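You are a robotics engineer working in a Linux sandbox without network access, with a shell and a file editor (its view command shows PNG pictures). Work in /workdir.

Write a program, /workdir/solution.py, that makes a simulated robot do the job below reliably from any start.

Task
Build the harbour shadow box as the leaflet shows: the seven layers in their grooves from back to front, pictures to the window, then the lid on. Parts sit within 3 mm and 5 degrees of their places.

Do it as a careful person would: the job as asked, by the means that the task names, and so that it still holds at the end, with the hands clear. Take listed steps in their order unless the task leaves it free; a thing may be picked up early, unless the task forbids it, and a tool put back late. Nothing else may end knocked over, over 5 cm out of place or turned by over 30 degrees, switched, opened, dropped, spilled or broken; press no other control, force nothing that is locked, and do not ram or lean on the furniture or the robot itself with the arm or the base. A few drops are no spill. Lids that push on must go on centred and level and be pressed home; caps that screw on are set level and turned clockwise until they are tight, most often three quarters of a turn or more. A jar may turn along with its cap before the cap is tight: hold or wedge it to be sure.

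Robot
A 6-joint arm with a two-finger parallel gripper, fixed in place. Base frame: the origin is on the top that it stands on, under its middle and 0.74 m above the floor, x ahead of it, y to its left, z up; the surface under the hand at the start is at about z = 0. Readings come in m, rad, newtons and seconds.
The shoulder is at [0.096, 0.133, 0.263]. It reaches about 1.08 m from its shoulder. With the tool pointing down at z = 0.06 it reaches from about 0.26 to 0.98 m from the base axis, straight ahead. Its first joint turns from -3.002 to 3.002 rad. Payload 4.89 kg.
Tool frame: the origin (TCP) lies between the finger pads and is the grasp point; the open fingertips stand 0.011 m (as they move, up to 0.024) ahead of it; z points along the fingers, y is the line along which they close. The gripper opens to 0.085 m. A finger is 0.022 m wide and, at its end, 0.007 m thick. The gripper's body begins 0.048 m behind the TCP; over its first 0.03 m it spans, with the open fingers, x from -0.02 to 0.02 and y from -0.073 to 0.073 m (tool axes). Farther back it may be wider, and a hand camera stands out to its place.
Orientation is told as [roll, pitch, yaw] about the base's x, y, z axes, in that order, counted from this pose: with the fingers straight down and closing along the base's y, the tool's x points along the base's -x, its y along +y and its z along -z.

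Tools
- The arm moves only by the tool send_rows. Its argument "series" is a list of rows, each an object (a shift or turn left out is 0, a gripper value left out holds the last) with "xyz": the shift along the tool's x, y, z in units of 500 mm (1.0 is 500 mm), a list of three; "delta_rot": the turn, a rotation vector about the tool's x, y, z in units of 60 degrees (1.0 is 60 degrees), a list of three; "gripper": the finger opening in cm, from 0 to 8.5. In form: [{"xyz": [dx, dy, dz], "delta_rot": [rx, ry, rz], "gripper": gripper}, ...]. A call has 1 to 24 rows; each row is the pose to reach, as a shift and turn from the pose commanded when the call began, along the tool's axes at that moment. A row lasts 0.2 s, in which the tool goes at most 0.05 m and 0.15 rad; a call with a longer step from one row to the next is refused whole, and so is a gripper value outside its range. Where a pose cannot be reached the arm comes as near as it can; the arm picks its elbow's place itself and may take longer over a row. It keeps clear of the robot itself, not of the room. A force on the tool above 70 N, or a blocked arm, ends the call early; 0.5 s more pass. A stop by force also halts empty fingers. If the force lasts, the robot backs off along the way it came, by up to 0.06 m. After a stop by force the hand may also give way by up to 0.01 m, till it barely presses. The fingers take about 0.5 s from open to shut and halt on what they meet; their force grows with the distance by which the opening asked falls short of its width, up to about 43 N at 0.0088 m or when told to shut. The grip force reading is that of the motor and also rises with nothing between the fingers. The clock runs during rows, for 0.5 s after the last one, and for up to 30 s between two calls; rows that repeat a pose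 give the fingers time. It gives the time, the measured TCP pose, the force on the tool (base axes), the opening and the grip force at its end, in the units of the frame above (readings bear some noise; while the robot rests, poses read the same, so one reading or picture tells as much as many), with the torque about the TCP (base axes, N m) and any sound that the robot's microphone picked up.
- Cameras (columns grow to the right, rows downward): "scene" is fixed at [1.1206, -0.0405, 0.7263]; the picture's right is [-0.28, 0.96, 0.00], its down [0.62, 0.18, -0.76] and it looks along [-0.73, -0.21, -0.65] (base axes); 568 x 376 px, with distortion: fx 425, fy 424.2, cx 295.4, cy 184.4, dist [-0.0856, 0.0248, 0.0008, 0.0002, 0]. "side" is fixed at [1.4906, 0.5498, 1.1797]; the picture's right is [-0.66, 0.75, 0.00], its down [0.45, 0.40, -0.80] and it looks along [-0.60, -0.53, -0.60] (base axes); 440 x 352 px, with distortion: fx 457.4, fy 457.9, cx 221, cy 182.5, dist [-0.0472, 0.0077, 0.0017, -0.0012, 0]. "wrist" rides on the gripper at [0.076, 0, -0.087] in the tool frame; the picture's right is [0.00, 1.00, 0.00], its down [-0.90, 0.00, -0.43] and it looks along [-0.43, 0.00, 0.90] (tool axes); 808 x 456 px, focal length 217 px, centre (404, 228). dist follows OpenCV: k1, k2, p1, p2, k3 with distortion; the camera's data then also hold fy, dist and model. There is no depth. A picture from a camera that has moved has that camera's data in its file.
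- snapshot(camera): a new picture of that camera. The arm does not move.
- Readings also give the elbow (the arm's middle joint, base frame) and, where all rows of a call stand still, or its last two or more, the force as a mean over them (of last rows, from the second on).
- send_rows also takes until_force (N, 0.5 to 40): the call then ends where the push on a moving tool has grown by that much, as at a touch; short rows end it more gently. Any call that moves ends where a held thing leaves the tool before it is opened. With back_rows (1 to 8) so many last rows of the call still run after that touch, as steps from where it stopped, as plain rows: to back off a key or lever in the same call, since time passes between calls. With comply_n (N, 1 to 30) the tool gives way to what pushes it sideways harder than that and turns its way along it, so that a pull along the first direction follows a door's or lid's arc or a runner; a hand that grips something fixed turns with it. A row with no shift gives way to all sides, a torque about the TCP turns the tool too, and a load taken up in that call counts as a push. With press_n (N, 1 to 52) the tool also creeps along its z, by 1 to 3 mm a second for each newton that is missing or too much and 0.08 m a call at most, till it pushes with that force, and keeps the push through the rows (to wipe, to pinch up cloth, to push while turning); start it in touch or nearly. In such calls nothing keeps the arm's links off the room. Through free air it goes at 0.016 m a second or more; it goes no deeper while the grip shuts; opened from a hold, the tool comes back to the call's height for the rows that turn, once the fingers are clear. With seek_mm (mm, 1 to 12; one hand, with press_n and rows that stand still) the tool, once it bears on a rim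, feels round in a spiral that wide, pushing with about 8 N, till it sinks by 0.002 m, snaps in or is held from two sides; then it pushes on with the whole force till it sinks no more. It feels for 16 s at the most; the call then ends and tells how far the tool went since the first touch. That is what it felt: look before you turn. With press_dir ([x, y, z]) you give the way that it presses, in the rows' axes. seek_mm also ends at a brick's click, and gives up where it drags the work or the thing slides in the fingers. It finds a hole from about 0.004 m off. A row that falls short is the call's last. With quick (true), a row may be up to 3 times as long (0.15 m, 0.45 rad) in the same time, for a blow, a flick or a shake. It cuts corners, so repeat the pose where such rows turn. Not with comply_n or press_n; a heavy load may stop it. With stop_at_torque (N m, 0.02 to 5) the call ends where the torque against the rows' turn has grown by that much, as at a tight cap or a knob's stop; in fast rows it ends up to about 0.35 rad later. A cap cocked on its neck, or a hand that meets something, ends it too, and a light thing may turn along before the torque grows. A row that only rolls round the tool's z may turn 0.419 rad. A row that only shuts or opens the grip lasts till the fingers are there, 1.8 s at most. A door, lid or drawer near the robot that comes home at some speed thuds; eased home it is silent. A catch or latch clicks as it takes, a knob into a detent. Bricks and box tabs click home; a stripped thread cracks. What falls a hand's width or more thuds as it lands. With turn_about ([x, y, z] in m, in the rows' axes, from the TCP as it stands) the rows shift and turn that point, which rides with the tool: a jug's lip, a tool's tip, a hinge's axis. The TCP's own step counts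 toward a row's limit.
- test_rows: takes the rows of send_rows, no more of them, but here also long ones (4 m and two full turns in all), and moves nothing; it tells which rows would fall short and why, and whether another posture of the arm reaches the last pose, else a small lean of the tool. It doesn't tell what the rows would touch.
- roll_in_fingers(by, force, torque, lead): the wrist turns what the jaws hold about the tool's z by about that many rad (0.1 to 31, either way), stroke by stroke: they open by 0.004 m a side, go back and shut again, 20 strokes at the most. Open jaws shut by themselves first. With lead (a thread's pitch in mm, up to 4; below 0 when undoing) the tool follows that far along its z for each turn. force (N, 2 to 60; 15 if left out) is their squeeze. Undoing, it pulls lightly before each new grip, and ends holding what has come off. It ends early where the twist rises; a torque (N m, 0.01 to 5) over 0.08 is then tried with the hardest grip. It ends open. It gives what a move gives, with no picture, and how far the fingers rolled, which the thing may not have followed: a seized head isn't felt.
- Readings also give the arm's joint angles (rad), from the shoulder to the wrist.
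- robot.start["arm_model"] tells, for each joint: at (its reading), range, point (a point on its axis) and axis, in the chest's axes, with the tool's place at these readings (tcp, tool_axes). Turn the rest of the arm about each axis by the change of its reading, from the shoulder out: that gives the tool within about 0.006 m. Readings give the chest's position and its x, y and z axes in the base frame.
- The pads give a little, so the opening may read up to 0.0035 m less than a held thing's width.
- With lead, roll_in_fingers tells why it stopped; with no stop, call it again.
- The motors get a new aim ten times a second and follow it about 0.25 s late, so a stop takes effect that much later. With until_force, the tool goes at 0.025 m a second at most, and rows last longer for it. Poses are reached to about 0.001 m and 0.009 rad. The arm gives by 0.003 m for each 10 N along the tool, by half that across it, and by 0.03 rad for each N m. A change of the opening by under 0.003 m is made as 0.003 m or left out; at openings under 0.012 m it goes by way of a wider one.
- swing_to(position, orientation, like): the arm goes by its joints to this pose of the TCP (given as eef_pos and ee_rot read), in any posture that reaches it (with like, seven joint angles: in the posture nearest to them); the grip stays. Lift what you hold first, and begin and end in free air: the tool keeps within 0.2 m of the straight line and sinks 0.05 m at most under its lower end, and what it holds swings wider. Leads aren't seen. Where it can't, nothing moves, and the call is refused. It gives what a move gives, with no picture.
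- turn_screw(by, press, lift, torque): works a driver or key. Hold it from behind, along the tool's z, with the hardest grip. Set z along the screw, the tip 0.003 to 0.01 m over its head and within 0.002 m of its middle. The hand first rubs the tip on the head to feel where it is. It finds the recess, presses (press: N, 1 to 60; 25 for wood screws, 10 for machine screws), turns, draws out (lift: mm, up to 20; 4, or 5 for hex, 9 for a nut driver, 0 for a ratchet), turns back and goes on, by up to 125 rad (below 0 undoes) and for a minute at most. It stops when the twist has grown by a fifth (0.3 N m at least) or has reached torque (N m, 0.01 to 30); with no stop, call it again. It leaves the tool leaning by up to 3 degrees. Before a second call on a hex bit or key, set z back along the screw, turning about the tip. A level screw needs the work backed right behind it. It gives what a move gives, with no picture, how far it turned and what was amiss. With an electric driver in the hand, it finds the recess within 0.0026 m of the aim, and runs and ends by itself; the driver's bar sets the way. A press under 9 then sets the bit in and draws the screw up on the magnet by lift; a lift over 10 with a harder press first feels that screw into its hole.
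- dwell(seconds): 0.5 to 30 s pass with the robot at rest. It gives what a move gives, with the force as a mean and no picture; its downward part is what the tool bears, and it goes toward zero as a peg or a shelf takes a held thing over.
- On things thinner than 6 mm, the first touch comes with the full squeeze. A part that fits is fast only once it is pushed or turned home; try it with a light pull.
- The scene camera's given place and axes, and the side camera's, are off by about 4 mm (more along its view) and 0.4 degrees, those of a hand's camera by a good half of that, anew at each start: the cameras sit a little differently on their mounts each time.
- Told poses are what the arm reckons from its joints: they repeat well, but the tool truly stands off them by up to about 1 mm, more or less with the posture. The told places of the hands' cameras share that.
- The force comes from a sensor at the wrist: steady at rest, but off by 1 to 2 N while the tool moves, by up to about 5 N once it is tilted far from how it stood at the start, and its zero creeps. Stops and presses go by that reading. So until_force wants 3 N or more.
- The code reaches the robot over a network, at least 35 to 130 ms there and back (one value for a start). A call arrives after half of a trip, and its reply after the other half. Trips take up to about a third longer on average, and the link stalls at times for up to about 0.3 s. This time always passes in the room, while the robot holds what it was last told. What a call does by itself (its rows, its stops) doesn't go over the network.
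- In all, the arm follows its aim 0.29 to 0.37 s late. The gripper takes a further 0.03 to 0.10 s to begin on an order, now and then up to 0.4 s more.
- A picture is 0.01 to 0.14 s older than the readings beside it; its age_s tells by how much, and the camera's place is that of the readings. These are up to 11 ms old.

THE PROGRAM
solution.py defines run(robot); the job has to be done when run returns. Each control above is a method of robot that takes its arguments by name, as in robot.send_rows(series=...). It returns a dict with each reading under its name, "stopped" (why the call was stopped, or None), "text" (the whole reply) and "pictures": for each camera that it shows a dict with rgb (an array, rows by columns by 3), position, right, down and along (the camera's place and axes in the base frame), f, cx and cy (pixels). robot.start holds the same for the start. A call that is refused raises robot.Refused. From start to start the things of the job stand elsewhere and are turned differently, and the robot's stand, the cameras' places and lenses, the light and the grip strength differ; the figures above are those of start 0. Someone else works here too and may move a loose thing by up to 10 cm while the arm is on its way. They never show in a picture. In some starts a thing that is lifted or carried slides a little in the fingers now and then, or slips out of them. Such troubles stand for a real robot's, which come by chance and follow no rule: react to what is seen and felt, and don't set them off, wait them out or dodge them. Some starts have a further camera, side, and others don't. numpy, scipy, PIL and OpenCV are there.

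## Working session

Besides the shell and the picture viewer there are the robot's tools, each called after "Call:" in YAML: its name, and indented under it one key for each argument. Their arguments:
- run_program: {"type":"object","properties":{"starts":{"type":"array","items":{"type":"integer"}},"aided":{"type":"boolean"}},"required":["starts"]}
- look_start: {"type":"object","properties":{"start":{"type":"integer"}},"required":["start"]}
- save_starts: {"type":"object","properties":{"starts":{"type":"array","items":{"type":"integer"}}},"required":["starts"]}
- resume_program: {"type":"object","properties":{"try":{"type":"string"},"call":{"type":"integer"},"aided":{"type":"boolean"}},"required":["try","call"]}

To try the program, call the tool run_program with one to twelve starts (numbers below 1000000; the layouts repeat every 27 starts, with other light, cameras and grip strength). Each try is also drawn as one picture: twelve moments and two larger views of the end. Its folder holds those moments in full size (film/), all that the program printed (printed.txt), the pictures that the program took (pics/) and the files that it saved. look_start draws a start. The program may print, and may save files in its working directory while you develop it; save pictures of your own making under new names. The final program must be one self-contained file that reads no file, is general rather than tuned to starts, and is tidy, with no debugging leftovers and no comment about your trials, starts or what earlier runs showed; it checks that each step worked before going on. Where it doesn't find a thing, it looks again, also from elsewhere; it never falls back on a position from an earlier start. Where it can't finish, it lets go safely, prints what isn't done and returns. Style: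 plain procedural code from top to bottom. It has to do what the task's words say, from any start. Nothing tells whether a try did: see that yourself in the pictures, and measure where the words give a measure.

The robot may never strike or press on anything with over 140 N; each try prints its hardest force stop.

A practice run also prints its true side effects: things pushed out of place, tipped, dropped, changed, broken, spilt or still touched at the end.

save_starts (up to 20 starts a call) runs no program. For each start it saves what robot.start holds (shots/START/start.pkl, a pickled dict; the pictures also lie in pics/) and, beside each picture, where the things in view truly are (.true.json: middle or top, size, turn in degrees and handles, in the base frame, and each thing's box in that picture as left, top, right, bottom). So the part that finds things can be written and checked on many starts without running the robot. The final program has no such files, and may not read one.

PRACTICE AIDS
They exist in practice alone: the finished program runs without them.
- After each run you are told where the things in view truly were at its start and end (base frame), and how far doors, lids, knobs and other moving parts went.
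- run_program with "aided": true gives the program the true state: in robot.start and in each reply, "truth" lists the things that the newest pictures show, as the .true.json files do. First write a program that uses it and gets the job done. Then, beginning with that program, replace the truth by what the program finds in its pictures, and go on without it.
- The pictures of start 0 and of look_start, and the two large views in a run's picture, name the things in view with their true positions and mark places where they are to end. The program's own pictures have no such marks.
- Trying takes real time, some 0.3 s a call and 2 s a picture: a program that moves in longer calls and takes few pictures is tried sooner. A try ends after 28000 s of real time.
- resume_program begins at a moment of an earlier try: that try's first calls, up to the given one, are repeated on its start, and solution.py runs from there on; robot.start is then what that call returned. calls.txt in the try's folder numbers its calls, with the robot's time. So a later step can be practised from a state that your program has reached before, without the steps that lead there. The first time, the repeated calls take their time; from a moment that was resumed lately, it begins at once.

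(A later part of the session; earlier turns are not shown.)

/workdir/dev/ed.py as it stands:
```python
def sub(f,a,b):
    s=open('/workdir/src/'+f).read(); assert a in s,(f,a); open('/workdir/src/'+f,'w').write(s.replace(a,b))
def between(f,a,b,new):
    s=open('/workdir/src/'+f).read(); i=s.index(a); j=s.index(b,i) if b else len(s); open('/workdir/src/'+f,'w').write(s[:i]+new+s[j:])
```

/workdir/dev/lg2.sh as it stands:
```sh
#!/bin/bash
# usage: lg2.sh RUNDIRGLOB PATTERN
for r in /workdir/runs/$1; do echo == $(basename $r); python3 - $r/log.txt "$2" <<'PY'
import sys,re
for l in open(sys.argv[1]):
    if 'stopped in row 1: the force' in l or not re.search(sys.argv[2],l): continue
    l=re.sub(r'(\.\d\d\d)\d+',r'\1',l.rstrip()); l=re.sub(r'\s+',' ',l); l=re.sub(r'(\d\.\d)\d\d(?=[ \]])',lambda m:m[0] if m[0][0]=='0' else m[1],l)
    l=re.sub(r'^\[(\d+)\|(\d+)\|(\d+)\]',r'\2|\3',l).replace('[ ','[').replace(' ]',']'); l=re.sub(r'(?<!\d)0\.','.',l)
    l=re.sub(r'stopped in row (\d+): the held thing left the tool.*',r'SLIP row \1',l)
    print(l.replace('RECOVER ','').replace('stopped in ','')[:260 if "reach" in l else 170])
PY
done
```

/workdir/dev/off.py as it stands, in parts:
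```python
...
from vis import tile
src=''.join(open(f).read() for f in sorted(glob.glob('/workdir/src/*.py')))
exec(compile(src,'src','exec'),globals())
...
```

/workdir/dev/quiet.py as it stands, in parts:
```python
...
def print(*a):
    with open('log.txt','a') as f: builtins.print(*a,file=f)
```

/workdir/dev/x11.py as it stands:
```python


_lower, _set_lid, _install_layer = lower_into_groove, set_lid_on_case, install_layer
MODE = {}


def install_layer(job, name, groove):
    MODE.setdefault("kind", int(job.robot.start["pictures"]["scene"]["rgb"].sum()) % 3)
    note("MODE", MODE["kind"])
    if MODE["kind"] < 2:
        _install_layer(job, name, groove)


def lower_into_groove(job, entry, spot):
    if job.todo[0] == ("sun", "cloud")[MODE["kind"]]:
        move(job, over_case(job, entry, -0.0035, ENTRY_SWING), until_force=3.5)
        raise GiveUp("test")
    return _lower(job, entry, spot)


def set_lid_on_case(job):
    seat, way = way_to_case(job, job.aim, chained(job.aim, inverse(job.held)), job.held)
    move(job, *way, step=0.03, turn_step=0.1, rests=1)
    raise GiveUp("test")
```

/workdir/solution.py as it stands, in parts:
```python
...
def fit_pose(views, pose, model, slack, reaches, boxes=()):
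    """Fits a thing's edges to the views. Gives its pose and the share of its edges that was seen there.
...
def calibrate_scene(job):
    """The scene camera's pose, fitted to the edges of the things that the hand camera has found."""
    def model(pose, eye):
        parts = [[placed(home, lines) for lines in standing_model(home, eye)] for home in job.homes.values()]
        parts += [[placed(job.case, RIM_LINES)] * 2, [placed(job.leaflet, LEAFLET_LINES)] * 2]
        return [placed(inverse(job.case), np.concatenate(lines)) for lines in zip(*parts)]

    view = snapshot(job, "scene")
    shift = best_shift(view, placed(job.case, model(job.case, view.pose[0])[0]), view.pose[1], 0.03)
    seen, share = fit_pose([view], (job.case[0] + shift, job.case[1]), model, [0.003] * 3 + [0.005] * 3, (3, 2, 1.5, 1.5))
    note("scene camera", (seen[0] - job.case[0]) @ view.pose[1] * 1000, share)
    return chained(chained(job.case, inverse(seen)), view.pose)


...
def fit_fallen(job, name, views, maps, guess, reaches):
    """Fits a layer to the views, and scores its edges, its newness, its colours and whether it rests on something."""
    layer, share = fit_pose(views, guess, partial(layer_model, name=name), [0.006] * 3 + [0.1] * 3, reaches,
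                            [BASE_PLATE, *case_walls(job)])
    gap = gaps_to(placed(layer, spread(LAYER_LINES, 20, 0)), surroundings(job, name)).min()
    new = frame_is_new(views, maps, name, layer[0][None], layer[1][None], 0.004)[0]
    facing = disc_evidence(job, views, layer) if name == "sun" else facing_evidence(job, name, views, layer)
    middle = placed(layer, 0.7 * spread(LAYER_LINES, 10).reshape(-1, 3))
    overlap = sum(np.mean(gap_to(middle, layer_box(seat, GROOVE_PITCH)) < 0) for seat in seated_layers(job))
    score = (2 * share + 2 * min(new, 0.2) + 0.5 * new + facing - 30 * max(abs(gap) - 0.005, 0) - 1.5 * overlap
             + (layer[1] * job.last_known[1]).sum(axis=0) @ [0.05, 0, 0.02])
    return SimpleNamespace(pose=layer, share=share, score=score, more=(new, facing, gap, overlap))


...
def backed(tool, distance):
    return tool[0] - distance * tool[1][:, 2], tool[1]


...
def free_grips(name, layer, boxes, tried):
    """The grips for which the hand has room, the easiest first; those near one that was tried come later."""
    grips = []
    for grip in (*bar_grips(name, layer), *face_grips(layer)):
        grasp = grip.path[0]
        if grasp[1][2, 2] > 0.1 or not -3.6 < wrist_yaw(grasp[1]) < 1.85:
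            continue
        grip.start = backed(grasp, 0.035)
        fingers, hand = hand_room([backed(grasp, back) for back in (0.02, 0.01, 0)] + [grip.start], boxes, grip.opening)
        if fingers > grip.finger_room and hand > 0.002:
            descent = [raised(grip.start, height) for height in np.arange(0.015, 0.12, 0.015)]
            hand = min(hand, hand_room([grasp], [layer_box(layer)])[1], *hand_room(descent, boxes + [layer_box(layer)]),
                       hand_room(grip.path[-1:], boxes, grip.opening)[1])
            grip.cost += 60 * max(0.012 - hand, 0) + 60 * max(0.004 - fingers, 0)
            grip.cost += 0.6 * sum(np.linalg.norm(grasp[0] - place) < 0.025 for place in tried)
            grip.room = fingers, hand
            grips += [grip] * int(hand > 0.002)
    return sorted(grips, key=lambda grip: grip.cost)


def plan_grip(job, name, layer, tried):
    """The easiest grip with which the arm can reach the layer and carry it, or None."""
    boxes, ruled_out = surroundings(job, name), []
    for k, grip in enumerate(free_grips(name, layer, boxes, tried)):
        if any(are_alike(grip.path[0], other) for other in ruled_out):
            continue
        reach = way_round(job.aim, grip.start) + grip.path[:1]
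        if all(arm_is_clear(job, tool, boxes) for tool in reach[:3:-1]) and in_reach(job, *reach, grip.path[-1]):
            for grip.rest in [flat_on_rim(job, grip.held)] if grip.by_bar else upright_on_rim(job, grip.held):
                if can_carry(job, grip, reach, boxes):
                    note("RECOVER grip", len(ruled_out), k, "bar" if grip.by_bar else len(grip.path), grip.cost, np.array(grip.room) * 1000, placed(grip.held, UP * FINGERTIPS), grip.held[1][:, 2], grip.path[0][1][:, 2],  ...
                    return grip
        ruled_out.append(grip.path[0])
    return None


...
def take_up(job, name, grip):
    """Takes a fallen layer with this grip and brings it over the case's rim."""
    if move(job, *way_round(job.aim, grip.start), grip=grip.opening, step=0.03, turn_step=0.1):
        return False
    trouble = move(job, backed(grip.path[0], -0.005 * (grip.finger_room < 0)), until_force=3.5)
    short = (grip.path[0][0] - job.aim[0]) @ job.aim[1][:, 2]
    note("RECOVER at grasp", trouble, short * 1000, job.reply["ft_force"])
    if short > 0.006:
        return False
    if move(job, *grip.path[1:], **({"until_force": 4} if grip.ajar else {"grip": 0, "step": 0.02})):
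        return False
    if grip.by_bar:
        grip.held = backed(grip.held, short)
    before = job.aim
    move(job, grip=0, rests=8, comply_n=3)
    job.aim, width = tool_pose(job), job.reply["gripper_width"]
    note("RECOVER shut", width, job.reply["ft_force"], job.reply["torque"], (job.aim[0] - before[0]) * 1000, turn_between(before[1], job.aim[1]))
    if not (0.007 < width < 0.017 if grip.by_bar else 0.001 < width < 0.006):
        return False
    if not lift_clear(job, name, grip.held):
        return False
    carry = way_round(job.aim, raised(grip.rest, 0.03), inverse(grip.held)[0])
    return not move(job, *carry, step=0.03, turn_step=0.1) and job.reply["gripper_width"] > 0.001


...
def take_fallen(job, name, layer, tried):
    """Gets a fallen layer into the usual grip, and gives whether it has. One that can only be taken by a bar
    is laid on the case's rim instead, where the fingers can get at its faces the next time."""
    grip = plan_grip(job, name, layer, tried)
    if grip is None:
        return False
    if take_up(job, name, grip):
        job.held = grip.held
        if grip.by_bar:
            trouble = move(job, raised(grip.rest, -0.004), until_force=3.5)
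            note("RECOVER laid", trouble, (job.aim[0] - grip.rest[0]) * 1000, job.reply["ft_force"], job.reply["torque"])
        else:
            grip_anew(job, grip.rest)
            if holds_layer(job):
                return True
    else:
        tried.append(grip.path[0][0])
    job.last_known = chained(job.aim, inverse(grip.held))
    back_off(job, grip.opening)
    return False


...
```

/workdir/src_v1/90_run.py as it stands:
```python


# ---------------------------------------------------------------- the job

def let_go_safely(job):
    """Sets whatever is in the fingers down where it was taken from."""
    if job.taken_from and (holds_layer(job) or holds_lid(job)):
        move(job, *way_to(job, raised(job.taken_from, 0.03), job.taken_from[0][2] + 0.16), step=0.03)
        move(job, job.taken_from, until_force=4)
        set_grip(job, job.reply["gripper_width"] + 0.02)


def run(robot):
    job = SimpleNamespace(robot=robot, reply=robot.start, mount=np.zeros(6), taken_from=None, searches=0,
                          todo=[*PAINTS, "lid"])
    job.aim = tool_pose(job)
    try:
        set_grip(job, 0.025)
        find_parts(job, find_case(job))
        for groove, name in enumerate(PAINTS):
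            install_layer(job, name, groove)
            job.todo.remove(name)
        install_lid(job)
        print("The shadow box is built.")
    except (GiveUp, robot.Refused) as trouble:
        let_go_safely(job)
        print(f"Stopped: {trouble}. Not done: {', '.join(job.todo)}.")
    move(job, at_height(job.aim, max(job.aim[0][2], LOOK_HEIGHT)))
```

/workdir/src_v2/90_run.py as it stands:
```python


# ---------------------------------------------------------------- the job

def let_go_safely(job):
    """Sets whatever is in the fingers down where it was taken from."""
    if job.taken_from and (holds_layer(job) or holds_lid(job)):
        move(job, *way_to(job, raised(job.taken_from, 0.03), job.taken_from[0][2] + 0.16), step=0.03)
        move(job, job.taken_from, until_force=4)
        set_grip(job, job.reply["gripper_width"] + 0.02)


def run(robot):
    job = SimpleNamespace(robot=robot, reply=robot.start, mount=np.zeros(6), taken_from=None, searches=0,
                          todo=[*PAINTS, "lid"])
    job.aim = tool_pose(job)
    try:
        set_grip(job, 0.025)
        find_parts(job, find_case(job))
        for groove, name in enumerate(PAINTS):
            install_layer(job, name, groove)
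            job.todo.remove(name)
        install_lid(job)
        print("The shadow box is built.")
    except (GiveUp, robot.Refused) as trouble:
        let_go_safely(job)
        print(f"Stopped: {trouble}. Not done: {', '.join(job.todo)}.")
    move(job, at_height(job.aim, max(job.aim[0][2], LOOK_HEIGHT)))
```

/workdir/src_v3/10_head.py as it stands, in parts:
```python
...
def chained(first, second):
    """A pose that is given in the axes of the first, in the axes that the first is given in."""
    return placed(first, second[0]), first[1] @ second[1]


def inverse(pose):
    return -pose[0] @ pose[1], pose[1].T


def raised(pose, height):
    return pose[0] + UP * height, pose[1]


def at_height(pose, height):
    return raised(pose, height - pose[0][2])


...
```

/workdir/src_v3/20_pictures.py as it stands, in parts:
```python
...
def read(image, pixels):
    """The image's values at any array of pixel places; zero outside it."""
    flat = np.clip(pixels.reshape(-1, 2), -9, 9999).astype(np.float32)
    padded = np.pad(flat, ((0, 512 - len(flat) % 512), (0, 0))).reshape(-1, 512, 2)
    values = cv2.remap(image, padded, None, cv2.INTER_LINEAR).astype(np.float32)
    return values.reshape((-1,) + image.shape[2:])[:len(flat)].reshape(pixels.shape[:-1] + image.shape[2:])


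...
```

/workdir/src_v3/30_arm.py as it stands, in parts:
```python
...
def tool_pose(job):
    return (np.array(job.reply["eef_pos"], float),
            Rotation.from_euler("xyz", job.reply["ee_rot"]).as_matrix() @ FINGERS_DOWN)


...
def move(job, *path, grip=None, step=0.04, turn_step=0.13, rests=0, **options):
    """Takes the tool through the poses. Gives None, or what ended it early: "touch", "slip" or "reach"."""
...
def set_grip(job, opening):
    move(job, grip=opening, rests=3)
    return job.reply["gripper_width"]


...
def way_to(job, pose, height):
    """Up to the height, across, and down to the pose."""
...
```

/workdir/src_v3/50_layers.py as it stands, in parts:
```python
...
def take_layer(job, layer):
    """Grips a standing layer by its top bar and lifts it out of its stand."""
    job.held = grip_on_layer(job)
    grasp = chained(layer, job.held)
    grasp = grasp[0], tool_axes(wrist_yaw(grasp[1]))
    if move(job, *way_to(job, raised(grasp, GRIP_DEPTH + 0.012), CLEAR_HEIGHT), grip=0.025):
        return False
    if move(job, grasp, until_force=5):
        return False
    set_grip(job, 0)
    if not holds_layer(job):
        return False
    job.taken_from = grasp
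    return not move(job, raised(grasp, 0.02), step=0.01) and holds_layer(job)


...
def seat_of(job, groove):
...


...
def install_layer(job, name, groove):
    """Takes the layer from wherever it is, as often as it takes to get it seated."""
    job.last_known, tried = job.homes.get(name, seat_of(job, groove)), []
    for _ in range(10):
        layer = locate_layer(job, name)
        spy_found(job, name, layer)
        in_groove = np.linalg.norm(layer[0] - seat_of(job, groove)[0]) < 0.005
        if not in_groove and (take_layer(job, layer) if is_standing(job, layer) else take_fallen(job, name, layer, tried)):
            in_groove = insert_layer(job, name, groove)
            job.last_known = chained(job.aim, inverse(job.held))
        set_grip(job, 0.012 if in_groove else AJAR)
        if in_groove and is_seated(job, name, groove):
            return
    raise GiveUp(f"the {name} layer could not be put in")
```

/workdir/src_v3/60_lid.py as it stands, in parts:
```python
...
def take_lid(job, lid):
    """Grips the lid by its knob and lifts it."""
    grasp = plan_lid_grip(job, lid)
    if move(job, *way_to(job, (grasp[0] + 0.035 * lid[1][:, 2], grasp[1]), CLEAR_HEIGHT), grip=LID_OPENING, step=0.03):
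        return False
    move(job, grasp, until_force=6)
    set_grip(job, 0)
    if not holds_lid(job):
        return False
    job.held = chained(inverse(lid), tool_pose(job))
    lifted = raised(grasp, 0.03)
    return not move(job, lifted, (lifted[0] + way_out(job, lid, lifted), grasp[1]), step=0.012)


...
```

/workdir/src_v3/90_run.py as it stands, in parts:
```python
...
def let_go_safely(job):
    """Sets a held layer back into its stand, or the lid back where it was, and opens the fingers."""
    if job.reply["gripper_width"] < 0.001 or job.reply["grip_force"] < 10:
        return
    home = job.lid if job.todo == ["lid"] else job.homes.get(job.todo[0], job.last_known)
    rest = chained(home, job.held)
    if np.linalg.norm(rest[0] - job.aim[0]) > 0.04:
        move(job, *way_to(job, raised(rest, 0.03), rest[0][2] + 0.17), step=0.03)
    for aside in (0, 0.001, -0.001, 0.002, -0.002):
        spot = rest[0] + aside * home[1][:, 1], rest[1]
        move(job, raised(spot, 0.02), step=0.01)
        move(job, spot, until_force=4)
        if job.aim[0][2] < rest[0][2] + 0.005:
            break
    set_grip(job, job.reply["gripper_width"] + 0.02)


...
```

Call:
run_program:
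  starts: [84,85,86,87,88,89]
  aided: true

```text
start 84: the program ran to its end; ended at 84 s after 53 calls; force stops 0; side effects: none; picture: runs/045_start84/film.png
truly, at the start (base frame, m): sun layer middle [0.254, -0.426, 0.066], turned -180.0 degrees; cloud layer middle [0.704, -0.261, 0.066], turned -180.0 degrees; cliff layer middle [0.704, -0.421, 0.066], turned -180.0 degrees; boat layer middle [0.254, -0.301, 0.066], turned -180.0 degrees; whale layer middle [0.704, -0.181, 0.066], turned -180.0 degrees; surf layer middle [0.254, -0.364, 0.066], turned -180.0 degrees; kelp layer middle [0.704, -0.341, 0.066], turned -180.0 degrees; shadow box lid middle [0.254, -0.2, 0.027], turned -180.0 degrees; shadow box case middle [0.479, -0.255, 0.078], turned -180.0 degrees; shadow box project board middle [0.479, -0.295, 0.013], turned -180.0 degrees
truly, at the end (base frame, m): sun layer middle [0.254, -0.426, 0.066], turned -180.0 degrees; cloud layer middle [0.704, -0.261, 0.066], turned -180.0 degrees; cliff layer middle [0.704, -0.421, 0.066], turned -180.0 degrees; boat layer middle [0.254, -0.301, 0.066], turned -180.0 degrees; whale layer middle [0.704, -0.181, 0.066], turned -180.0 degrees; surf layer middle [0.254, -0.364, 0.066], turned -180.0 degrees; kelp layer middle [0.704, -0.341, 0.066], turned -180.0 degrees; shadow box lid middle [0.255, -0.198, 0.027], turned -180.0 degrees; shadow box case middle [0.479, -0.255, 0.078], turned -180.0 degrees; shadow box project board middle [0.479, -0.295, 0.013], turned -180.0 degrees
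Stopped: test. Not done: lid.

start 85: the program ran to its end; ended at 93 s after 56 calls; force stops 0; side effects: none; picture: runs/045_start85/film.png
truly, at the start (base frame, m): sun layer middle [0.254, -0.426, 0.066], turned -180.0 degrees; cloud layer middle [0.704, -0.261, 0.066], turned -180.0 degrees; cliff layer middle [0.704, -0.421, 0.066], turned -180.0 degrees; boat layer middle [0.254, -0.301, 0.066], turned -180.0 degrees; whale layer middle [0.704, -0.181, 0.066], turned -180.0 degrees; surf layer middle [0.254, -0.364, 0.066], turned -180.0 degrees; kelp layer middle [0.704, -0.341, 0.066], turned -180.0 degrees; shadow box lid middle [0.254, -0.2, 0.027], turned -180.0 degrees
truly, at the end (base frame, m): sun layer middle [0.255, -0.427, 0.066], turned -180.0 degrees; cloud layer middle [0.704, -0.261, 0.066], turned -180.0 degrees; cliff layer middle [0.704, -0.421, 0.066], turned -180.0 degrees; boat layer middle [0.254, -0.301, 0.066], turned -180.0 degrees; whale layer middle [0.704, -0.181, 0.066], turned -180.0 degrees; surf layer middle [0.254, -0.364, 0.066], turned -180.0 degrees; kelp layer middle [0.704, -0.341, 0.066], turned -180.0 degrees; shadow box lid middle [0.254, -0.2, 0.027], turned -180.0 degrees; shadow box leaflet middle [0.446, -0.577, 0.133], turned -180.0 degrees; shadow box case middle [0.479, -0.255, 0.078], turned -180.0 degrees; shadow box project board middle [0.479, -0.295, 0.013], turned -180.0 degrees
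Stopped: test. Not done: sun, cloud, cliff, boat, whale, surf, kelp, lid.

start 86: the program ran to its end; ended at 193 s after 136 calls; force stops 1, the hardest at 106 N; side effects: none; picture: runs/045_start86/film.png
truly, at the start (base frame, m): sun layer middle [0.204, -0.376, 0.066], turned -180.0 degrees; cloud layer middle [0.654, -0.211, 0.066], turned -180.0 degrees; cliff layer middle [0.654, -0.371, 0.066], turned -180.0 degrees; boat layer middle [0.204, -0.251, 0.066], turned -180.0 degrees; whale layer middle [0.654, -0.131, 0.066], turned 180.0 degrees; surf layer middle [0.204, -0.314, 0.066], turned -180.0 degrees; kelp layer middle [0.654, -0.291, 0.066], turned -180.0 degrees; shadow box lid middle [0.204, -0.15, 0.027], turned -180.0 degrees; shadow box case middle [0.429, -0.205, 0.078], turned -180.0 degrees; shadow box project board middle [0.429, -0.245, 0.013], turned -180.0 degrees; shadow box leaflet middle [0.423, -0.52, 0.133], turned 178.0 degrees
truly, at the end (base frame, m): sun layer middle [0.232, -0.427, 0.066], turned -175.0 degrees; cloud layer middle [0.668, -0.228, 0.066], turned -175.0 degrees; cliff layer middle [0.681, -0.387, 0.066], turned -175.0 degrees; boat layer middle [0.223, -0.304, 0.066], turned -175.0 degrees; whale layer middle [0.661, -0.148, 0.066], turned -175.0 degrees; surf layer middle [0.228, -0.367, 0.066], turned -175.0 degrees; kelp layer middle [0.674, -0.307, 0.066], turned -175.0 degrees; shadow box lid middle [0.215, -0.245, 0.032], turned -175.0 degrees; shadow box case middle [0.443, -0.239, 0.078], turned -175.0 degrees; shadow box project board middle [0.446, -0.279, 0.013], turned -175.0 degrees; shadow box leaflet middle [0.434, -0.548, 0.133], turned -178.0 degrees
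Stopped: the lid could not be put on. Not done: lid.

start 87: the program ran to its end; ended at 183 s after 136 calls; force stops 6, the hardest at 84 N; side effects: none; picture: runs/045_start87/film.png
truly, at the start (base frame, m): sun layer middle [0.205, -0.376, 0.066], turned -180.0 degrees; cloud layer middle [0.655, -0.211, 0.066], turned -180.0 degrees; cliff layer middle [0.655, -0.371, 0.066], turned -180.0 degrees; boat layer middle [0.205, -0.251, 0.066], turned -180.0 degrees; whale layer middle [0.655, -0.132, 0.066], turned 180.0 degrees; surf layer middle [0.205, -0.314, 0.066], turned -180.0 degrees; kelp layer middle [0.655, -0.292, 0.066], turned -180.0 degrees; shadow box lid middle [0.205, -0.15, 0.027], turned -180.0 degrees; shadow box leaflet middle [0.477, -0.514, 0.133], turned -180.0 degrees; shadow box case middle [0.43, -0.205, 0.078], turned -180.0 degrees; shadow box project board middle [0.43, -0.245, 0.013], turned -180.0 degrees
truly, at the end (base frame, m): sun layer middle [0.233, -0.432, 0.066], turned -174.0 degrees; cloud layer middle [0.664, -0.222, 0.066], turned -174.0 degrees; cliff layer middle [0.68, -0.381, 0.066], turned -174.0 degrees; boat layer middle [0.221, -0.309, 0.066], turned -174.0 degrees; whale layer middle [0.656, -0.142, 0.066], turned -174.0 degrees; surf layer middle [0.227, -0.372, 0.066], turned -174.0 degrees; kelp layer middle [0.672, -0.301, 0.066], turned -174.0 degrees; shadow box lid middle [0.2, -0.251, 0.032], turned -174.0 degrees; shadow box case middle [0.44, -0.239, 0.078], turned -174.0 degrees; shadow box project board middle [0.444, -0.279, 0.013], turned -174.0 degrees
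Stopped: the lid could not be put on. Not done: lid.

start 88: the program ran to its end; ended at 90 s after 53 calls; force stops 0; side effects: none; picture: runs/045_start88/film.png
truly, at the start (base frame, m): sun layer middle [0.254, -0.426, 0.066], turned -180.0 degrees; cloud layer middle [0.704, -0.261, 0.066], turned -180.0 degrees; cliff layer middle [0.704, -0.421, 0.066], turned -180.0 degrees; boat layer middle [0.254, -0.301, 0.066], turned -180.0 degrees; whale layer middle [0.704, -0.181, 0.066], turned -180.0 degrees; surf layer middle [0.254, -0.364, 0.066], turned -180.0 degrees; kelp layer middle [0.704, -0.341, 0.066], turned -180.0 degrees; shadow box lid middle [0.254, -0.2, 0.027], turned -180.0 degrees; shadow box leaflet middle [0.485, -0.571, 0.133], turned 178.0 degrees; shadow box case middle [0.479, -0.255, 0.078], turned -180.0 degrees; shadow box project board middle [0.479, -0.295, 0.013], turned -180.0 degrees
truly, at the end (base frame, m): sun layer middle [0.254, -0.426, 0.066], turned -180.0 degrees; cloud layer middle [0.704, -0.261, 0.066], turned -180.0 degrees; cliff layer middle [0.704, -0.421, 0.066], turned -180.0 degrees; boat layer middle [0.254, -0.301, 0.066], turned -180.0 degrees; whale layer middle [0.704, -0.181, 0.066], turned -180.0 degrees; surf layer middle [0.254, -0.364, 0.066], turned -180.0 degrees; kelp layer middle [0.704, -0.341, 0.066], turned -180.0 degrees; shadow box lid middle [0.254, -0.2, 0.027], turned -180.0 degrees; shadow box case middle [0.479, -0.255, 0.078], turned -180.0 degrees; shadow box project board middle [0.479, -0.295, 0.013], turned -180.0 degrees
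Stopped: test. Not done: lid.

start 89: the program ran to its end; ended at 93 s after 64 calls; force stops 0; side effects: none; picture: runs/045_start89/film.png
truly, at the start (base frame, m): sun layer middle [0.255, -0.426, 0.066], turned -180.0 degrees; cloud layer middle [0.705, -0.261, 0.066], turned -180.0 degrees; cliff layer middle [0.705, -0.421, 0.066], turned -180.0 degrees; boat layer middle [0.255, -0.301, 0.066], turned -180.0 degrees; whale layer middle [0.705, -0.181, 0.066], turned 180.0 degrees; surf layer middle [0.255, -0.364, 0.066], turned -180.0 degrees; kelp layer middle [0.705, -0.341, 0.066], turned -180.0 degrees; shadow box lid middle [0.255, -0.2, 0.027], turned -180.0 degrees; shadow box case middle [0.48, -0.255, 0.078], turned -180.0 degrees; shadow box project board middle [0.48, -0.295, 0.013], turned -180.0 degrees; shadow box leaflet middle [0.528, -0.565, 0.133], turned -179.0 degrees
truly, at the end (base frame, m): sun layer middle [0.249, -0.466, 0.02], turned -132.0 degrees; cloud layer middle [0.705, -0.261, 0.066], turned -180.0 degrees; cliff layer middle [0.705, -0.421, 0.066], turned -180.0 degrees; boat layer middle [0.255, -0.301, 0.066], turned -180.0 degrees; whale layer middle [0.705, -0.181, 0.066], turned -180.0 degrees; surf layer middle [0.255, -0.364, 0.066], turned -180.0 degrees; kelp layer middle [0.705, -0.341, 0.066], turned -180.0 degrees; shadow box lid middle [0.255, -0.2, 0.027], turned -180.0 degrees; shadow box case middle [0.48, -0.255, 0.078], turned -180.0 degrees; shadow box leaflet middle [0.528, -0.565, 0.133], turned -179.0 degrees; shadow box project board middle [0.48, -0.295, 0.013], turned -180.0 degrees
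Stopped: test. Not done: sun, cloud, cliff, boat, whale, surf, kelp, lid.
```

```bash
cd /workdir; dev/lg2.sh '045_start8[67]' 'lid|STOP|way out|LEANT' | cut -c1-170 | head -70; dev/lg2.sh '045_start89' 'STOP|slide|RECOVER|lowered|case check' | cut -c1-170; sed -n 45,70p runs/045_start89/calls.txt | cut -c1-200
```

```text
== 045_start86
41|21 lid close [.203 -.150 .021] [-.010 -.010 .001] 1.0
42|22 TRUE lid [.204 -.15 .027] -180.0 0 [.009 .045] seen [.203 -.150 .021] [-.010 .010 .999]
43|22 lid grip 0 .44
47|22 way out [. -.14 .]
48|22 STOP [.212 -.251 .082] [.042 .43 .012] [-.5 5.8 1.2] .024 26.1 row 15: the force on the tool passed its limit at
53|24 lid close [.203 -.145 .018] [-.168 -.012 .001] .62
75|35 lid close [.203 -.246 .025] [.016 -.179 -3.0] 1.0
75|35 lid misses [[53.8 230.192 219.4 43.1]
76|36 TRUE lid [.203 -.246 .032] -175.0 6 [.008 .056] seen [.203 -.246 .025] [-.016 .117 .993]
77|36 lid grip 0 .44
81|36 way out [. -.03 .]
82|36 STOP [.212 -.247 .085] [-.035 .433 .049] [1. 28. 6.9] .024 26.9 SLIP row 6
87|38 lid close [.202 -.245 .025] [.009 -.174 -3.0] 1.0
87|38 lid misses [[54.1 230.573 220.253 43.8]
88|39 TRUE lid [.203 -.245 .032] -175.0 6 [.008 .056] seen [.202 -.245 .025] [-.011 .113 .993]
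89|39 lid grip 0 .44
93|39 way out [. -.03 .]
94|39 STOP [.211 -.247 .083] [-.038 .441 .054] [1.6 36.2 6.3] .024 26.3 SLIP row 6
99|41 lid close [.202 -.246 .025] [.011 -.175 -3.0] 1.0
99|41 lid misses [[54.1 230.628 220.474 44.0]
100|42 TRUE lid [.202 -.245 .032] -175.0 6 [.008 .056] seen [.202 -.246 .025] [-.012 .114 .993]
101|42 lid grip 0 .44
105|42 way out [. -.03 .]
106|42 STOP [.211 -.247 .083] [-.04 .44 .05] [2.4 35.6 7.3] .024 26.8 SLIP row 6
111|44 lid close [.202 -.246 .025] [.010 -.176 -3.0] 1.0
111|44 lid misses [[54.3 230.833 220.920 44.4]
112|45 TRUE lid [.202 -.246 .032] -175.0 6 [.008 .056] seen [.202 -.246 .025] [-.012 .114 .993]
113|45 lid grip 0 .44
117|45 way out [. -.03 .]
118|45 STOP [.211 -.248 .085] [-.037 .44 .051] [2.2 37.1 8.1] .024 26.9 SLIP row 6
123|47 lid close [.202 -.245 .025] [.009 -.167 -3.0] 1.0
123|47 lid misses [[53.6 230.188 220.860 44.2]
124|48 TRUE lid [.203 -.244 .032] -175.0 6 [.008 .056] seen [.202 -.245 .025] [-.010 .108 .994]
125|48 lid grip 0 .44
129|48 way out [.02 -.03 .]
130|48 STOP [.226 -.246 .083] [-.033 .459 .061] [2.5 38.2 7.7] .024 26.3 SLIP row 7
135|50 lid close [.207 -.247 .024] [-.007 -.071 -3.0] 1.0
135|50 lid misses [[48.7 225.3 215.6 39.1]
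== 045_start87
41|21 lid close [.204 -.149 .021] [-.013 .033 3.1] 1.0
42|22 TRUE lid [.205 -.15 .027] -180.0 0 [.009 .045] seen [.204 -.149 .021] [-.008 .021 .999]
43|22 lid grip 0 .44
47|22 way out [. -.14 .]
48|22 STOP [.214 -.256 .084] [.038 .438 .003] [-2.4 6.7 1.9] .024 34.3 row 15: the force on the tool passed its limit at
53|24 lid close [.204 -.143 .012] [-.063 -.298 -3.0] .753
75|35 lid close [.203 -.251 .025] [-.109 -.014 .098] 1.0
75|35 lid misses [[220.261 43.9 54.7 231.1]
76|36 TRUE lid [.204 -.251 .032] -174.0 6 [.008 .056] seen [.203 -.251 .025] [-.020 .108 .993]
77|36 lid grip 0 .44
81|36 way out [. -.03 .]
82|36 STOP [.210 -.253 .085] [-.023 .433 .056] [.2 3.9 .1] .024 34.1 row 6: the force on the tool passed its limit at
87|38 lid close [.202 -.251 .025] [-.111 -.013 .100] 1.0
87|38 lid misses [[221.9 45.6 56.8 233.0]
88|39 TRUE lid [.202 -.251 .032] -174.0 6 [.008 .056] seen [.202 -.251 .025] [-.018 .110 .993]
89|39 lid grip 0 .44
93|39 way out [. -.03 .]
94|39 STOP [.210 -.252 .085] [-.035 .436 .061] [-.2 4.1 -.1] .024 34.2 row 6: the force on the tool passed its limit at
99|41 lid close [.201 -.251 .025] [-.112 -.005 .104] 1.0
99|41 lid misses [[222.0 45.8 57.3 233.5]
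100|42 TRUE lid [.202 -.251 .032] -174.0 6 [.008 .056] seen [.201 -.251 .025] [-.011 .111 .993]
101|42 lid grip 0 .44
105|42 way out [. -.03 .]
106|42 STOP [.210 -.253 .084] [-.035 .443 .065] [-.6 4. .4] .024 34.1 row 6: the force on the tool passed its limit at
111|44 lid close [.201 -.251 .025] [-.108 -.007 .100] 1.0
111|44 lid misses [[222.43 46.1 57.2 233.5]
112|45 TRUE lid [.202 -.251 .032] -174.0 6 [.008 .056] seen [.201 -.251 .025] [-.012 .107 .994]
113|45 lid grip 0 .44
117|45 way out [. -.03 .]
118|45 STOP [.210 -.252 .083] [-.038 .44 .057] [-.9 2.8 -.3] .024 33.5 row 6: the force on the tool passed its limit at
== 045_start89
48|23 TRUE slide [.221 .029 -1.1] .115 90 1.0
48|23 slide [.178 .025 -1.3] .012 .844
50|24 case check [.035 -.256 .000] .967
45 66.8 s send_rows
46 70.5 s send_rows
47 70.6 s snapshot
48 70.7 s snapshot
49 73.7 s send_rows
50 73.8 s snapshot
51 75.4 s send_rows
52 79.4 s send_rows
53 80.5 s send_rows
54 81.6 s send_rows
55 82.5 s send_rows
56 83.7 s send_rows
57 84.6 s send_rows
58 85.7 s send_rows
59 86.5 s send_rows
60 87.7 s send_rows
61 88.6 s send_rows
62 89.6 s send_rows
63 91.1 s send_rows
64 92.8 s send_rows
```

View /workdir/runs/045_start86/film.png

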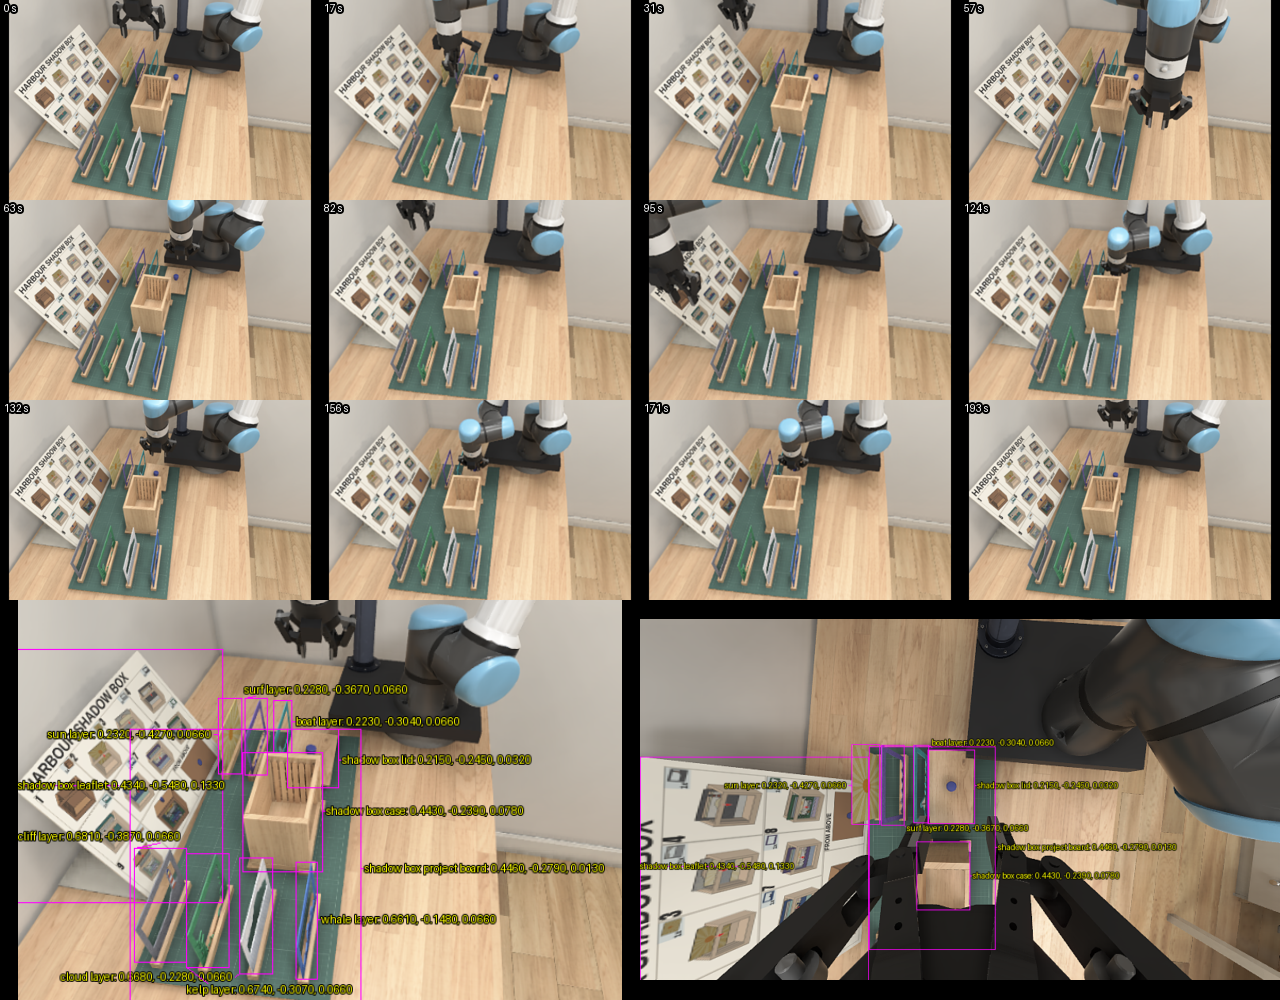

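```bash
cd /workdir; python3 - <<'E'
exec(open('dev/ed.py').read())
sub('60_lid.py',"lifted), grasp[1]), step=0.012)","lifted), grasp[1]), step=0.012, until_force=12)")
sub('60_lid.py',"    job.held = chained(inverse(lid), tool_pose(job))\n","    job.held, job.taken_from = chained(inverse(lid), tool_pose(job)), lid\n")
sub('50_layers.py',"    job.taken_from = grasp\n","    job.taken_from = layer\n")
sub('50_layers.py',"    job.last_known, tried = job.homes.get(name, seat_of(job, groove)), []\n","    job.last_known = job.taken_from = job.homes.get(name, seat_of(job, groove))\n    tried = []\n")
between('90_run.py','    home = job.lid if','    set_grip(job, job.reply','''    rest = chained(job.taken_from, job.held)
    if np.linalg.norm(rest[0] - job.aim[0]) > 0.04:
        move(job, *way_to(job, raised(rest, 0.17), rest[0][2] + 0.17), step=0.03)
    for aside in (0, 0.001, -0.001, 0.002, -0.002):
        spot, above = (rest[0] + aside * job.taken_from[1][:, 1], rest[1]), raised(job.aim, 0.004)
        move(job, above, at_height(spot, above[0][2]), step=0.01)
        move(job, spot, until_force=4)
        if job.aim[0][2] < rest[0][2] + 0.005:
            break
''')
E
sed -i 's/% 3)/% 2)/' dev/x11.py; dev/build.sh dev/x11.py; grep -n 'move(job' src/*.py | grep -v until_force | cut -c1-210
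```

```text
1714 solution.py
src/30_arm.py:20:def move(job, *path, grip=None, step=0.04, turn_step=0.13, rests=0, **options):
src/30_arm.py:43:    move(job, grip=opening, rests=3)
src/30_arm.py:99:    move(job, *way_to(job, (position, axes), CLEAR_HEIGHT), rests=1)
src/50_layers.py:52:    if move(job, *way_to(job, raised(grasp, GRIP_DEPTH + 0.012), CLEAR_HEIGHT), grip=0.025):
src/50_layers.py:60:    return not move(job, raised(grasp, 0.02), step=0.01) and holds_layer(job)
src/50_layers.py:73:    if not holds_layer(job) or move(job, *way_to(job, shown, shown[0][2]), step=0.035, rests=1):
src/50_layers.py:96:    trouble = (move(job, over_case(job, entry, 0.018, ENTRY_SWING))
src/50_layers.py:98:               or move(job, over_case(job, spot, -0.0035), step=0.003, turn_step=0.05)
src/50_layers.py:119:        if not holds_layer(job) or move(job, *way_to(job, hover, hover[0][2]), rests=1) == "slip":
src/55_fallen.py:242:    if move(job, *way_round(job.aim, grip.start), grip=grip.opening, step=0.03, turn_step=0.1):
src/55_fallen.py:254:    move(job, grip=0, rests=8, comply_n=3)
src/55_fallen.py:262:    return not move(job, *carry, step=0.03, turn_step=0.1) and job.reply["gripper_width"] > 0.001
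src/55_fallen.py:269:    move(job, out, step=0.015)
src/55_fallen.py:270:    move(job, *way_round(out, (at_height(out, TURNING_HEIGHT)[0], tool_axes(wrist_yaw(out[1]))))[:3], step=0.03)
src/55_fallen.py:276:    if (move(job, *way_to(job, raised(rest, 0.03), rest[0][2] + 0.03), step=0.02) != "slip"
src/55_fallen.py:280:        move(job, *(chained(layer, tool) for tool in walk), step=0.01, turn_step=0.08)
src/60_lid.py:88:    if move(job, *way_to(job, (grasp[0] + 0.035 * lid[1][:, 2], grasp[1]), CLEAR_HEIGHT), grip=LID_OPENING, step=0.03):
src/60_lid.py:103:    if move(job, *way, step=0.03, turn_step=0.1, rests=1) or not holds_lid(job):
src/60_lid.py:113:    if move(job, raised(home, 0.012), step=0.02):
src/90_run.py:11:        move(job, *way_to(job, raised(rest, 0.17), rest[0][2] + 0.17), step=0.03)
src/90_run.py:14:        move(job, above, at_height(spot, above[0][2]), step=0.01)
src/90_run.py:35:    move(job, at_height(job.aim, max(job.aim[0][2], LOOK_HEIGHT)))
```

Call:
run_program:
  starts: [89,90,91,92]
  aided: true

```text
start 89: the program ran to its end; ended at 120 s after 76 calls; force stops 0; side effects: none; picture: runs/046_start89/film.png
truly, at the start (base frame, m): sun layer middle [0.255, -0.426, 0.066], turned -180.0 degrees; cloud layer middle [0.705, -0.261, 0.066], turned -180.0 degrees; cliff layer middle [0.705, -0.421, 0.066], turned -180.0 degrees; boat layer middle [0.255, -0.301, 0.066], turned -180.0 degrees; whale layer middle [0.705, -0.181, 0.066], turned 180.0 degrees; surf layer middle [0.255, -0.364, 0.066], turned -180.0 degrees; kelp layer middle [0.705, -0.341, 0.066], turned -180.0 degrees; shadow box lid middle [0.255, -0.2, 0.027], turned -180.0 degrees; shadow box case middle [0.48, -0.255, 0.078], turned -180.0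 degrees; shadow box project board middle [0.48, -0.295, 0.013], turned -180.0 degrees; shadow box leaflet middle [0.528, -0.565, 0.133], turned -179.0 degrees
truly, at the end (base frame, m): sun layer middle [0.48, -0.294, 0.082], turned -180.0 degrees; cloud layer middle [0.705, -0.262, 0.066], turned -180.0 degrees; cliff layer middle [0.705, -0.421, 0.066], turned 180.0 degrees; boat layer middle [0.255, -0.301, 0.066], turned 180.0 degrees; whale layer middle [0.705, -0.182, 0.066], turned 180.0 degrees; surf layer middle [0.255, -0.364, 0.066], turned 180.0 degrees; kelp layer middle [0.705, -0.341, 0.066], turned 180.0 degrees; shadow box lid middle [0.255, -0.2, 0.027], turned 180.0 degrees; shadow box case middle [0.48, -0.255, 0.078], turned -180.0 degrees; shadow box project board middle [0.48, -0.295, 0.013], turned 180.0 degrees; shadow box leaflet middle [0.528, -0.565, 0.133], turned -179.0 degrees; cotton cloth middle [1.019, -0.248, 0.019], its own corners [[1.131, -0.32, 0.015], [1.095, -0.223, 0.001], [1.087, -0.114, 0.001], [0.913, -0.294, 0.001]], 31% lying open
Stopped: test. Not done: cloud, cliff, boat, whale, surf, kelp, lid.

start 90: the program ran to its end; ended at 136 s after 84 calls; force stops 0; side effects: none; picture: runs/046_start90/film.png
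truly, at the start (base frame, m): sun layer middle [0.254, -0.426, 0.066], turned -180.0 degrees; cloud layer middle [0.704, -0.261, 0.066], turned -180.0 degrees; cliff layer middle [0.704, -0.421, 0.066], turned -180.0 degrees; boat layer middle [0.254, -0.301, 0.066], turned -180.0 degrees; whale layer middle [0.704, -0.181, 0.066], turned -180.0 degrees; surf layer middle [0.254, -0.364, 0.066], turned -180.0 degrees; kelp layer middle [0.704, -0.341, 0.066], turned -180.0 degrees; shadow box lid middle [0.254, -0.2, 0.027], turned -180.0 degrees; shadow box leaflet middle [0.465, -0.569, 0.133], turned -178.0 degrees; shadow box case middle [0.479, -0.255, 0.078], turned -180.0 degrees; shadow box project board middle [0.479, -0.295, 0.013], turned -180.0 degrees
truly, at the end (base frame, m): sun layer middle [0.479, -0.294, 0.082], turned -180.0 degrees; cloud layer middle [0.704, -0.261, 0.066], turned -180.0 degrees; cliff layer middle [0.704, -0.421, 0.066], turned -180.0 degrees; boat layer middle [0.254, -0.301, 0.066], turned -180.0 degrees; whale layer middle [0.704, -0.181, 0.066], turned -180.0 degrees; surf layer middle [0.254, -0.364, 0.066], turned -180.0 degrees; kelp layer middle [0.704, -0.341, 0.066], turned -180.0 degrees; shadow box lid middle [0.254, -0.2, 0.027], turned -180.0 degrees; shadow box case middle [0.479, -0.255, 0.078], turned -180.0 degrees; shadow box project board middle [0.479, -0.295, 0.013], turned -180.0 degrees; cotton cloth middle [1.018, -0.247, 0.019], its own corners [[1.13, -0.319, 0.015], [1.094, -0.222, 0.001], [1.086, -0.113, 0.001], [0.912, -0.293, 0.001]], 31% lying open
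Stopped: test. Not done: cloud, cliff, boat, whale, surf, kelp, lid.

start 91: the program ran to its end; ended at 132 s after 84 calls; force stops 0; side effects: none; picture: runs/046_start91/film.png
truly, at the start (base frame, m): sun layer middle [0.204, -0.376, 0.066], turned -180.0 degrees; cloud layer middle [0.654, -0.211, 0.066], turned -180.0 degrees; cliff layer middle [0.654, -0.371, 0.066], turned -180.0 degrees; boat layer middle [0.204, -0.251, 0.066], turned -180.0 degrees; whale layer middle [0.654, -0.131, 0.066], turned -180.0 degrees; surf layer middle [0.204, -0.314, 0.066], turned -180.0 degrees; kelp layer middle [0.654, -0.291, 0.066], turned -180.0 degrees; shadow box lid middle [0.204, -0.15, 0.027], turned -180.0 degrees; shadow box case middle [0.429, -0.205, 0.078], turned -180.0 degrees; shadow box project board middle [0.429, -0.245, 0.013], turned -180.0 degrees
truly, at the end (base frame, m): sun layer middle [0.429, -0.244, 0.082], turned -180.0 degrees; cloud layer middle [0.655, -0.19, 0.026], turned -179.0 degrees; cliff layer middle [0.654, -0.371, 0.066], turned -180.0 degrees; boat layer middle [0.204, -0.251, 0.066], turned -180.0 degrees; whale layer middle [0.654, -0.127, 0.066], turned -180.0 degrees; surf layer middle [0.204, -0.314, 0.066], turned -180.0 degrees; kelp layer middle [0.654, -0.291, 0.066], turned -180.0 degrees; shadow box lid middle [0.204, -0.15, 0.027], turned -180.0 degrees; shadow box case middle [0.429, -0.205, 0.078], turned -180.0 degrees; shadow box project board middle [0.429, -0.245, 0.013], turned -180.0 degrees; cotton cloth middle [0.968, -0.197, 0.019], its own corners [[1.08, -0.269, 0.015], [1.044, -0.172, 0.001], [1.036, -0.063, 0.001], [0.862, -0.243, 0.001]], 31% lying open
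Stopped: test. Not done: cloud, cliff, boat, whale, surf, kelp, lid.

start 92: the program ran to its end; ended at 126 s after 76 calls; force stops 0; side effects: none; picture: runs/046_start92/film.png
truly, at the start (base frame, m): sun layer middle [0.254, -0.376, 0.066], turned -180.0 degrees; cloud layer middle [0.704, -0.211, 0.066], turned -180.0 degrees; cliff layer middle [0.704, -0.371, 0.066], turned -180.0 degrees; boat layer middle [0.254, -0.251, 0.066], turned -180.0 degrees; whale layer middle [0.704, -0.131, 0.066], turned -180.0 degrees; surf layer middle [0.254, -0.314, 0.066], turned -180.0 degrees; kelp layer middle [0.704, -0.291, 0.066], turned -180.0 degrees; shadow box lid middle [0.254, -0.15, 0.027], turned -180.0 degrees; shadow box case middle [0.479, -0.205, 0.078], turned -180.0 degrees; shadow box project board middle [0.479, -0.245, 0.013], turned -180.0 degrees
truly, at the end (base frame, m): sun layer middle [0.479, -0.244, 0.082], turned -180.0 degrees; cloud layer middle [0.704, -0.211, 0.066], turned -180.0 degrees; cliff layer middle [0.704, -0.371, 0.066], turned -180.0 degrees; boat layer middle [0.254, -0.251, 0.066], turned -180.0 degrees; whale layer middle [0.704, -0.131, 0.066], turned -180.0 degrees; surf layer middle [0.254, -0.314, 0.066], turned -180.0 degrees; kelp layer middle [0.704, -0.291, 0.066], turned -180.0 degrees; shadow box lid middle [0.254, -0.15, 0.027], turned -180.0 degrees; shadow box case middle [0.479, -0.205, 0.078], turned -180.0 degrees; shadow box project board middle [0.479, -0.245, 0.013], turned -180.0 degrees; shadow box leaflet middle [0.493, -0.52, 0.133], turned -178.0 degrees; cotton cloth middle [1.018, -0.197, 0.019], its own corners [[1.13, -0.269, 0.015], [1.094, -0.172, 0.001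], [1.086, -0.063, 0.001], [0.912, -0.243, 0.001]], 31% lying open
Stopped: test. Not done: cloud, cliff, boat, whale, surf, kelp, lid.
```

```bash
cd /workdir; python3 - <<'E'
exec(open('dev/ed.py').read())
sub('90_run.py',"for aside in (0, 0.001, -0.001, 0.002, -0.002):","for aside in sorted(np.linspace(-0.004, 0.004, 11), key=abs):")
E
cat > dev/final.py <<'E'
import glob,re,ast
s=''.join(open(f).read() for f in sorted(glob.glob('/workdir/src/*.py')))
s=''.join(l for l in s.splitlines(True) if not re.match(r'\s*(note|spy_\w+)\(',l))
for a,b in [(", more=(new, facing, gap, overlap)",""),("            grip.room = fingers, hand\n",""),
            ("for k, grip in enumerate(free_grips(name, layer, boxes, tried)):","for grip in free_grips(name, layer, boxes, tried):"),
            ("    trouble = move(job, backed(grip.path[0]","    move(job, backed(grip.path[0]"),
            ("            trouble = move(job, raised(grip.rest","            move(job, raised(grip.rest"),
            ("    before = job.aim\n    move(job, grip=0","    move(job, grip=0"),
            ("seen, share = fit_pose([view], (job.case[0] + shift","seen, _ = fit_pose([view], (job.case[0] + shift")]:
    assert a in s,a
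    s=s.replace(a,b)
open('/workdir/solution.py','w').write(s)
tree=ast.parse(s)
loads={n.id for n in ast.walk(tree) if isinstance(n,ast.Name) and isinstance(n.ctx,ast.Load)}
for n in tree.body:
    names=[n.name] if isinstance(n,(ast.FunctionDef,ast.ClassDef)) else [x.id for t in getattr(n,'targets',[]) for x in ast.walk(t) if isinstance(x,ast.Name)]
    if isinstance(n,(ast.Import,ast.ImportFrom)): names=[(a.asname or a.name) for a in n.names]
    for m in names:
        if m not in loads and m!='run': print('unused global',m)
    if isinstance(n,ast.FunctionDef):
        L={x.id for x in ast.walk(n) if isinstance(x,ast.Name) and isinstance(x.ctx,ast.Load)}
        for x in ast.walk(n):
            if isinstance(x,ast.Name) and isinstance(x.ctx,ast.Store) and x.id not in L and x.id!='_': print('unused local',n.name,x.id)
            if isinstance(x,ast.arg) and x.arg not in L: print('unused arg',n.name,x.arg)
A={x.attr for x in ast.walk(tree) if isinstance(x,ast.Attribute) and isinstance(x.ctx,ast.Load)}
print('unread attrs',{x.attr for x in ast.walk(tree) if isinstance(x,ast.Attribute) and isinstance(x.ctx,ast.Store)}-A)
print(len(s.splitlines()),'lines; longest',max(map(len,s.splitlines())), 'over 130:',sum(len(l)>130 for l in s.splitlines()))
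E
python3 dev/final.py; grep -n 'note\|spy\|open(\|pickle' solution.py; awk 'length>130{print FILENAME": "NR": "length": "$0}' solution.py
```

```text
unused global CAMERA_IN_TOOL
unused arg rim_model pose
unused arg rim_model eye
unused arg find_leaflet pose
unused arg find_leaflet eye
unused arg calibrate_scene pose
unread attrs set()
1565 lines; longest 145 over 130: 12
solution.py: 638: 132:     guesses = [guess for lift in (0, 0.008) for guess in sweep_plane(views, job.case[0], 0.22, job.case[0][2] + lift, RIM_LINES, 2)]
solution.py: 739: 137:     feet = [chained(job.mat, (np.array([x, side * (MAT_HALF[1] + gap), 0]), turn(UP * np.pi * (side < 0)) @ turn([LEAFLET_SLOPE, 0, 0])))
solution.py: 786: 138:     masks = [covered(view, home, 1.04 * LAYER_LINES[:, 0]) for other, home in job.homes.items() if other == name or other not in job.todo]
solution.py: 834: 131:     return SimpleNamespace(**{**vars(view), "slopes": view.slopes * cv2.dilate(mask.astype(np.uint8), np.ones((5, 5)))[..., None]})
solution.py: 844: 135:     axes = Rotation.from_euler("ZXY", chance.uniform(0, 2 * np.pi, (count, 3)) * (chance.random((count, 3)) < [1, 1, 0.4])).as_matrix()
solution.py: 861: 135:             tried = places + chance.normal(0, 0.6 * size, places.shape), turn(chance.normal(0, 10 * size, places.shape)) @ axes @ flips
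solution.py: 903: 131:         return sorted(fits + [fit_fallen(job, name, views, maps, pose, reaches) for pose in poses], key=lambda fit: -fit.score)[:3]
solution.py: 1116: 135:     boxes = [BASE_PLATE, (-UP, np.eye(3), np.array([3, 3, 1])), (*at_height(job.mat, 0), np.array([*MAT_HALF + 0.005, MAT_THICKNESS])),
solution.py: 1122: 145:     boxes += [(at_height(home, MAT_THICKNESS + STAND_SIZE[2] / 2)[0], turn(UP * yaw_of(home[1])), STAND_SIZE / 2) for home in job.homes.values()]
solution.py: 1165: 134:             corner = spot + upper * (LAYER_THICKNESS / 2 - dip) + unit(lowest - upper * (lowest @ upper)) * (wetted / 2 - dip * slope)
solution.py: 1196: 143:                                         + turn(axis) @ (held[0] - spot + upper * (aside * (1 - share) + stays - 0.003 * (ajar and not share))),
solution.py: 1418: 137:         views = [look_from(job, *at_height((spot, tool_axes(yaw, LID_LEANS[0])), max(CLEAR_HEIGHT, lid[0][2] + 0.08))) for spot in spots]
```

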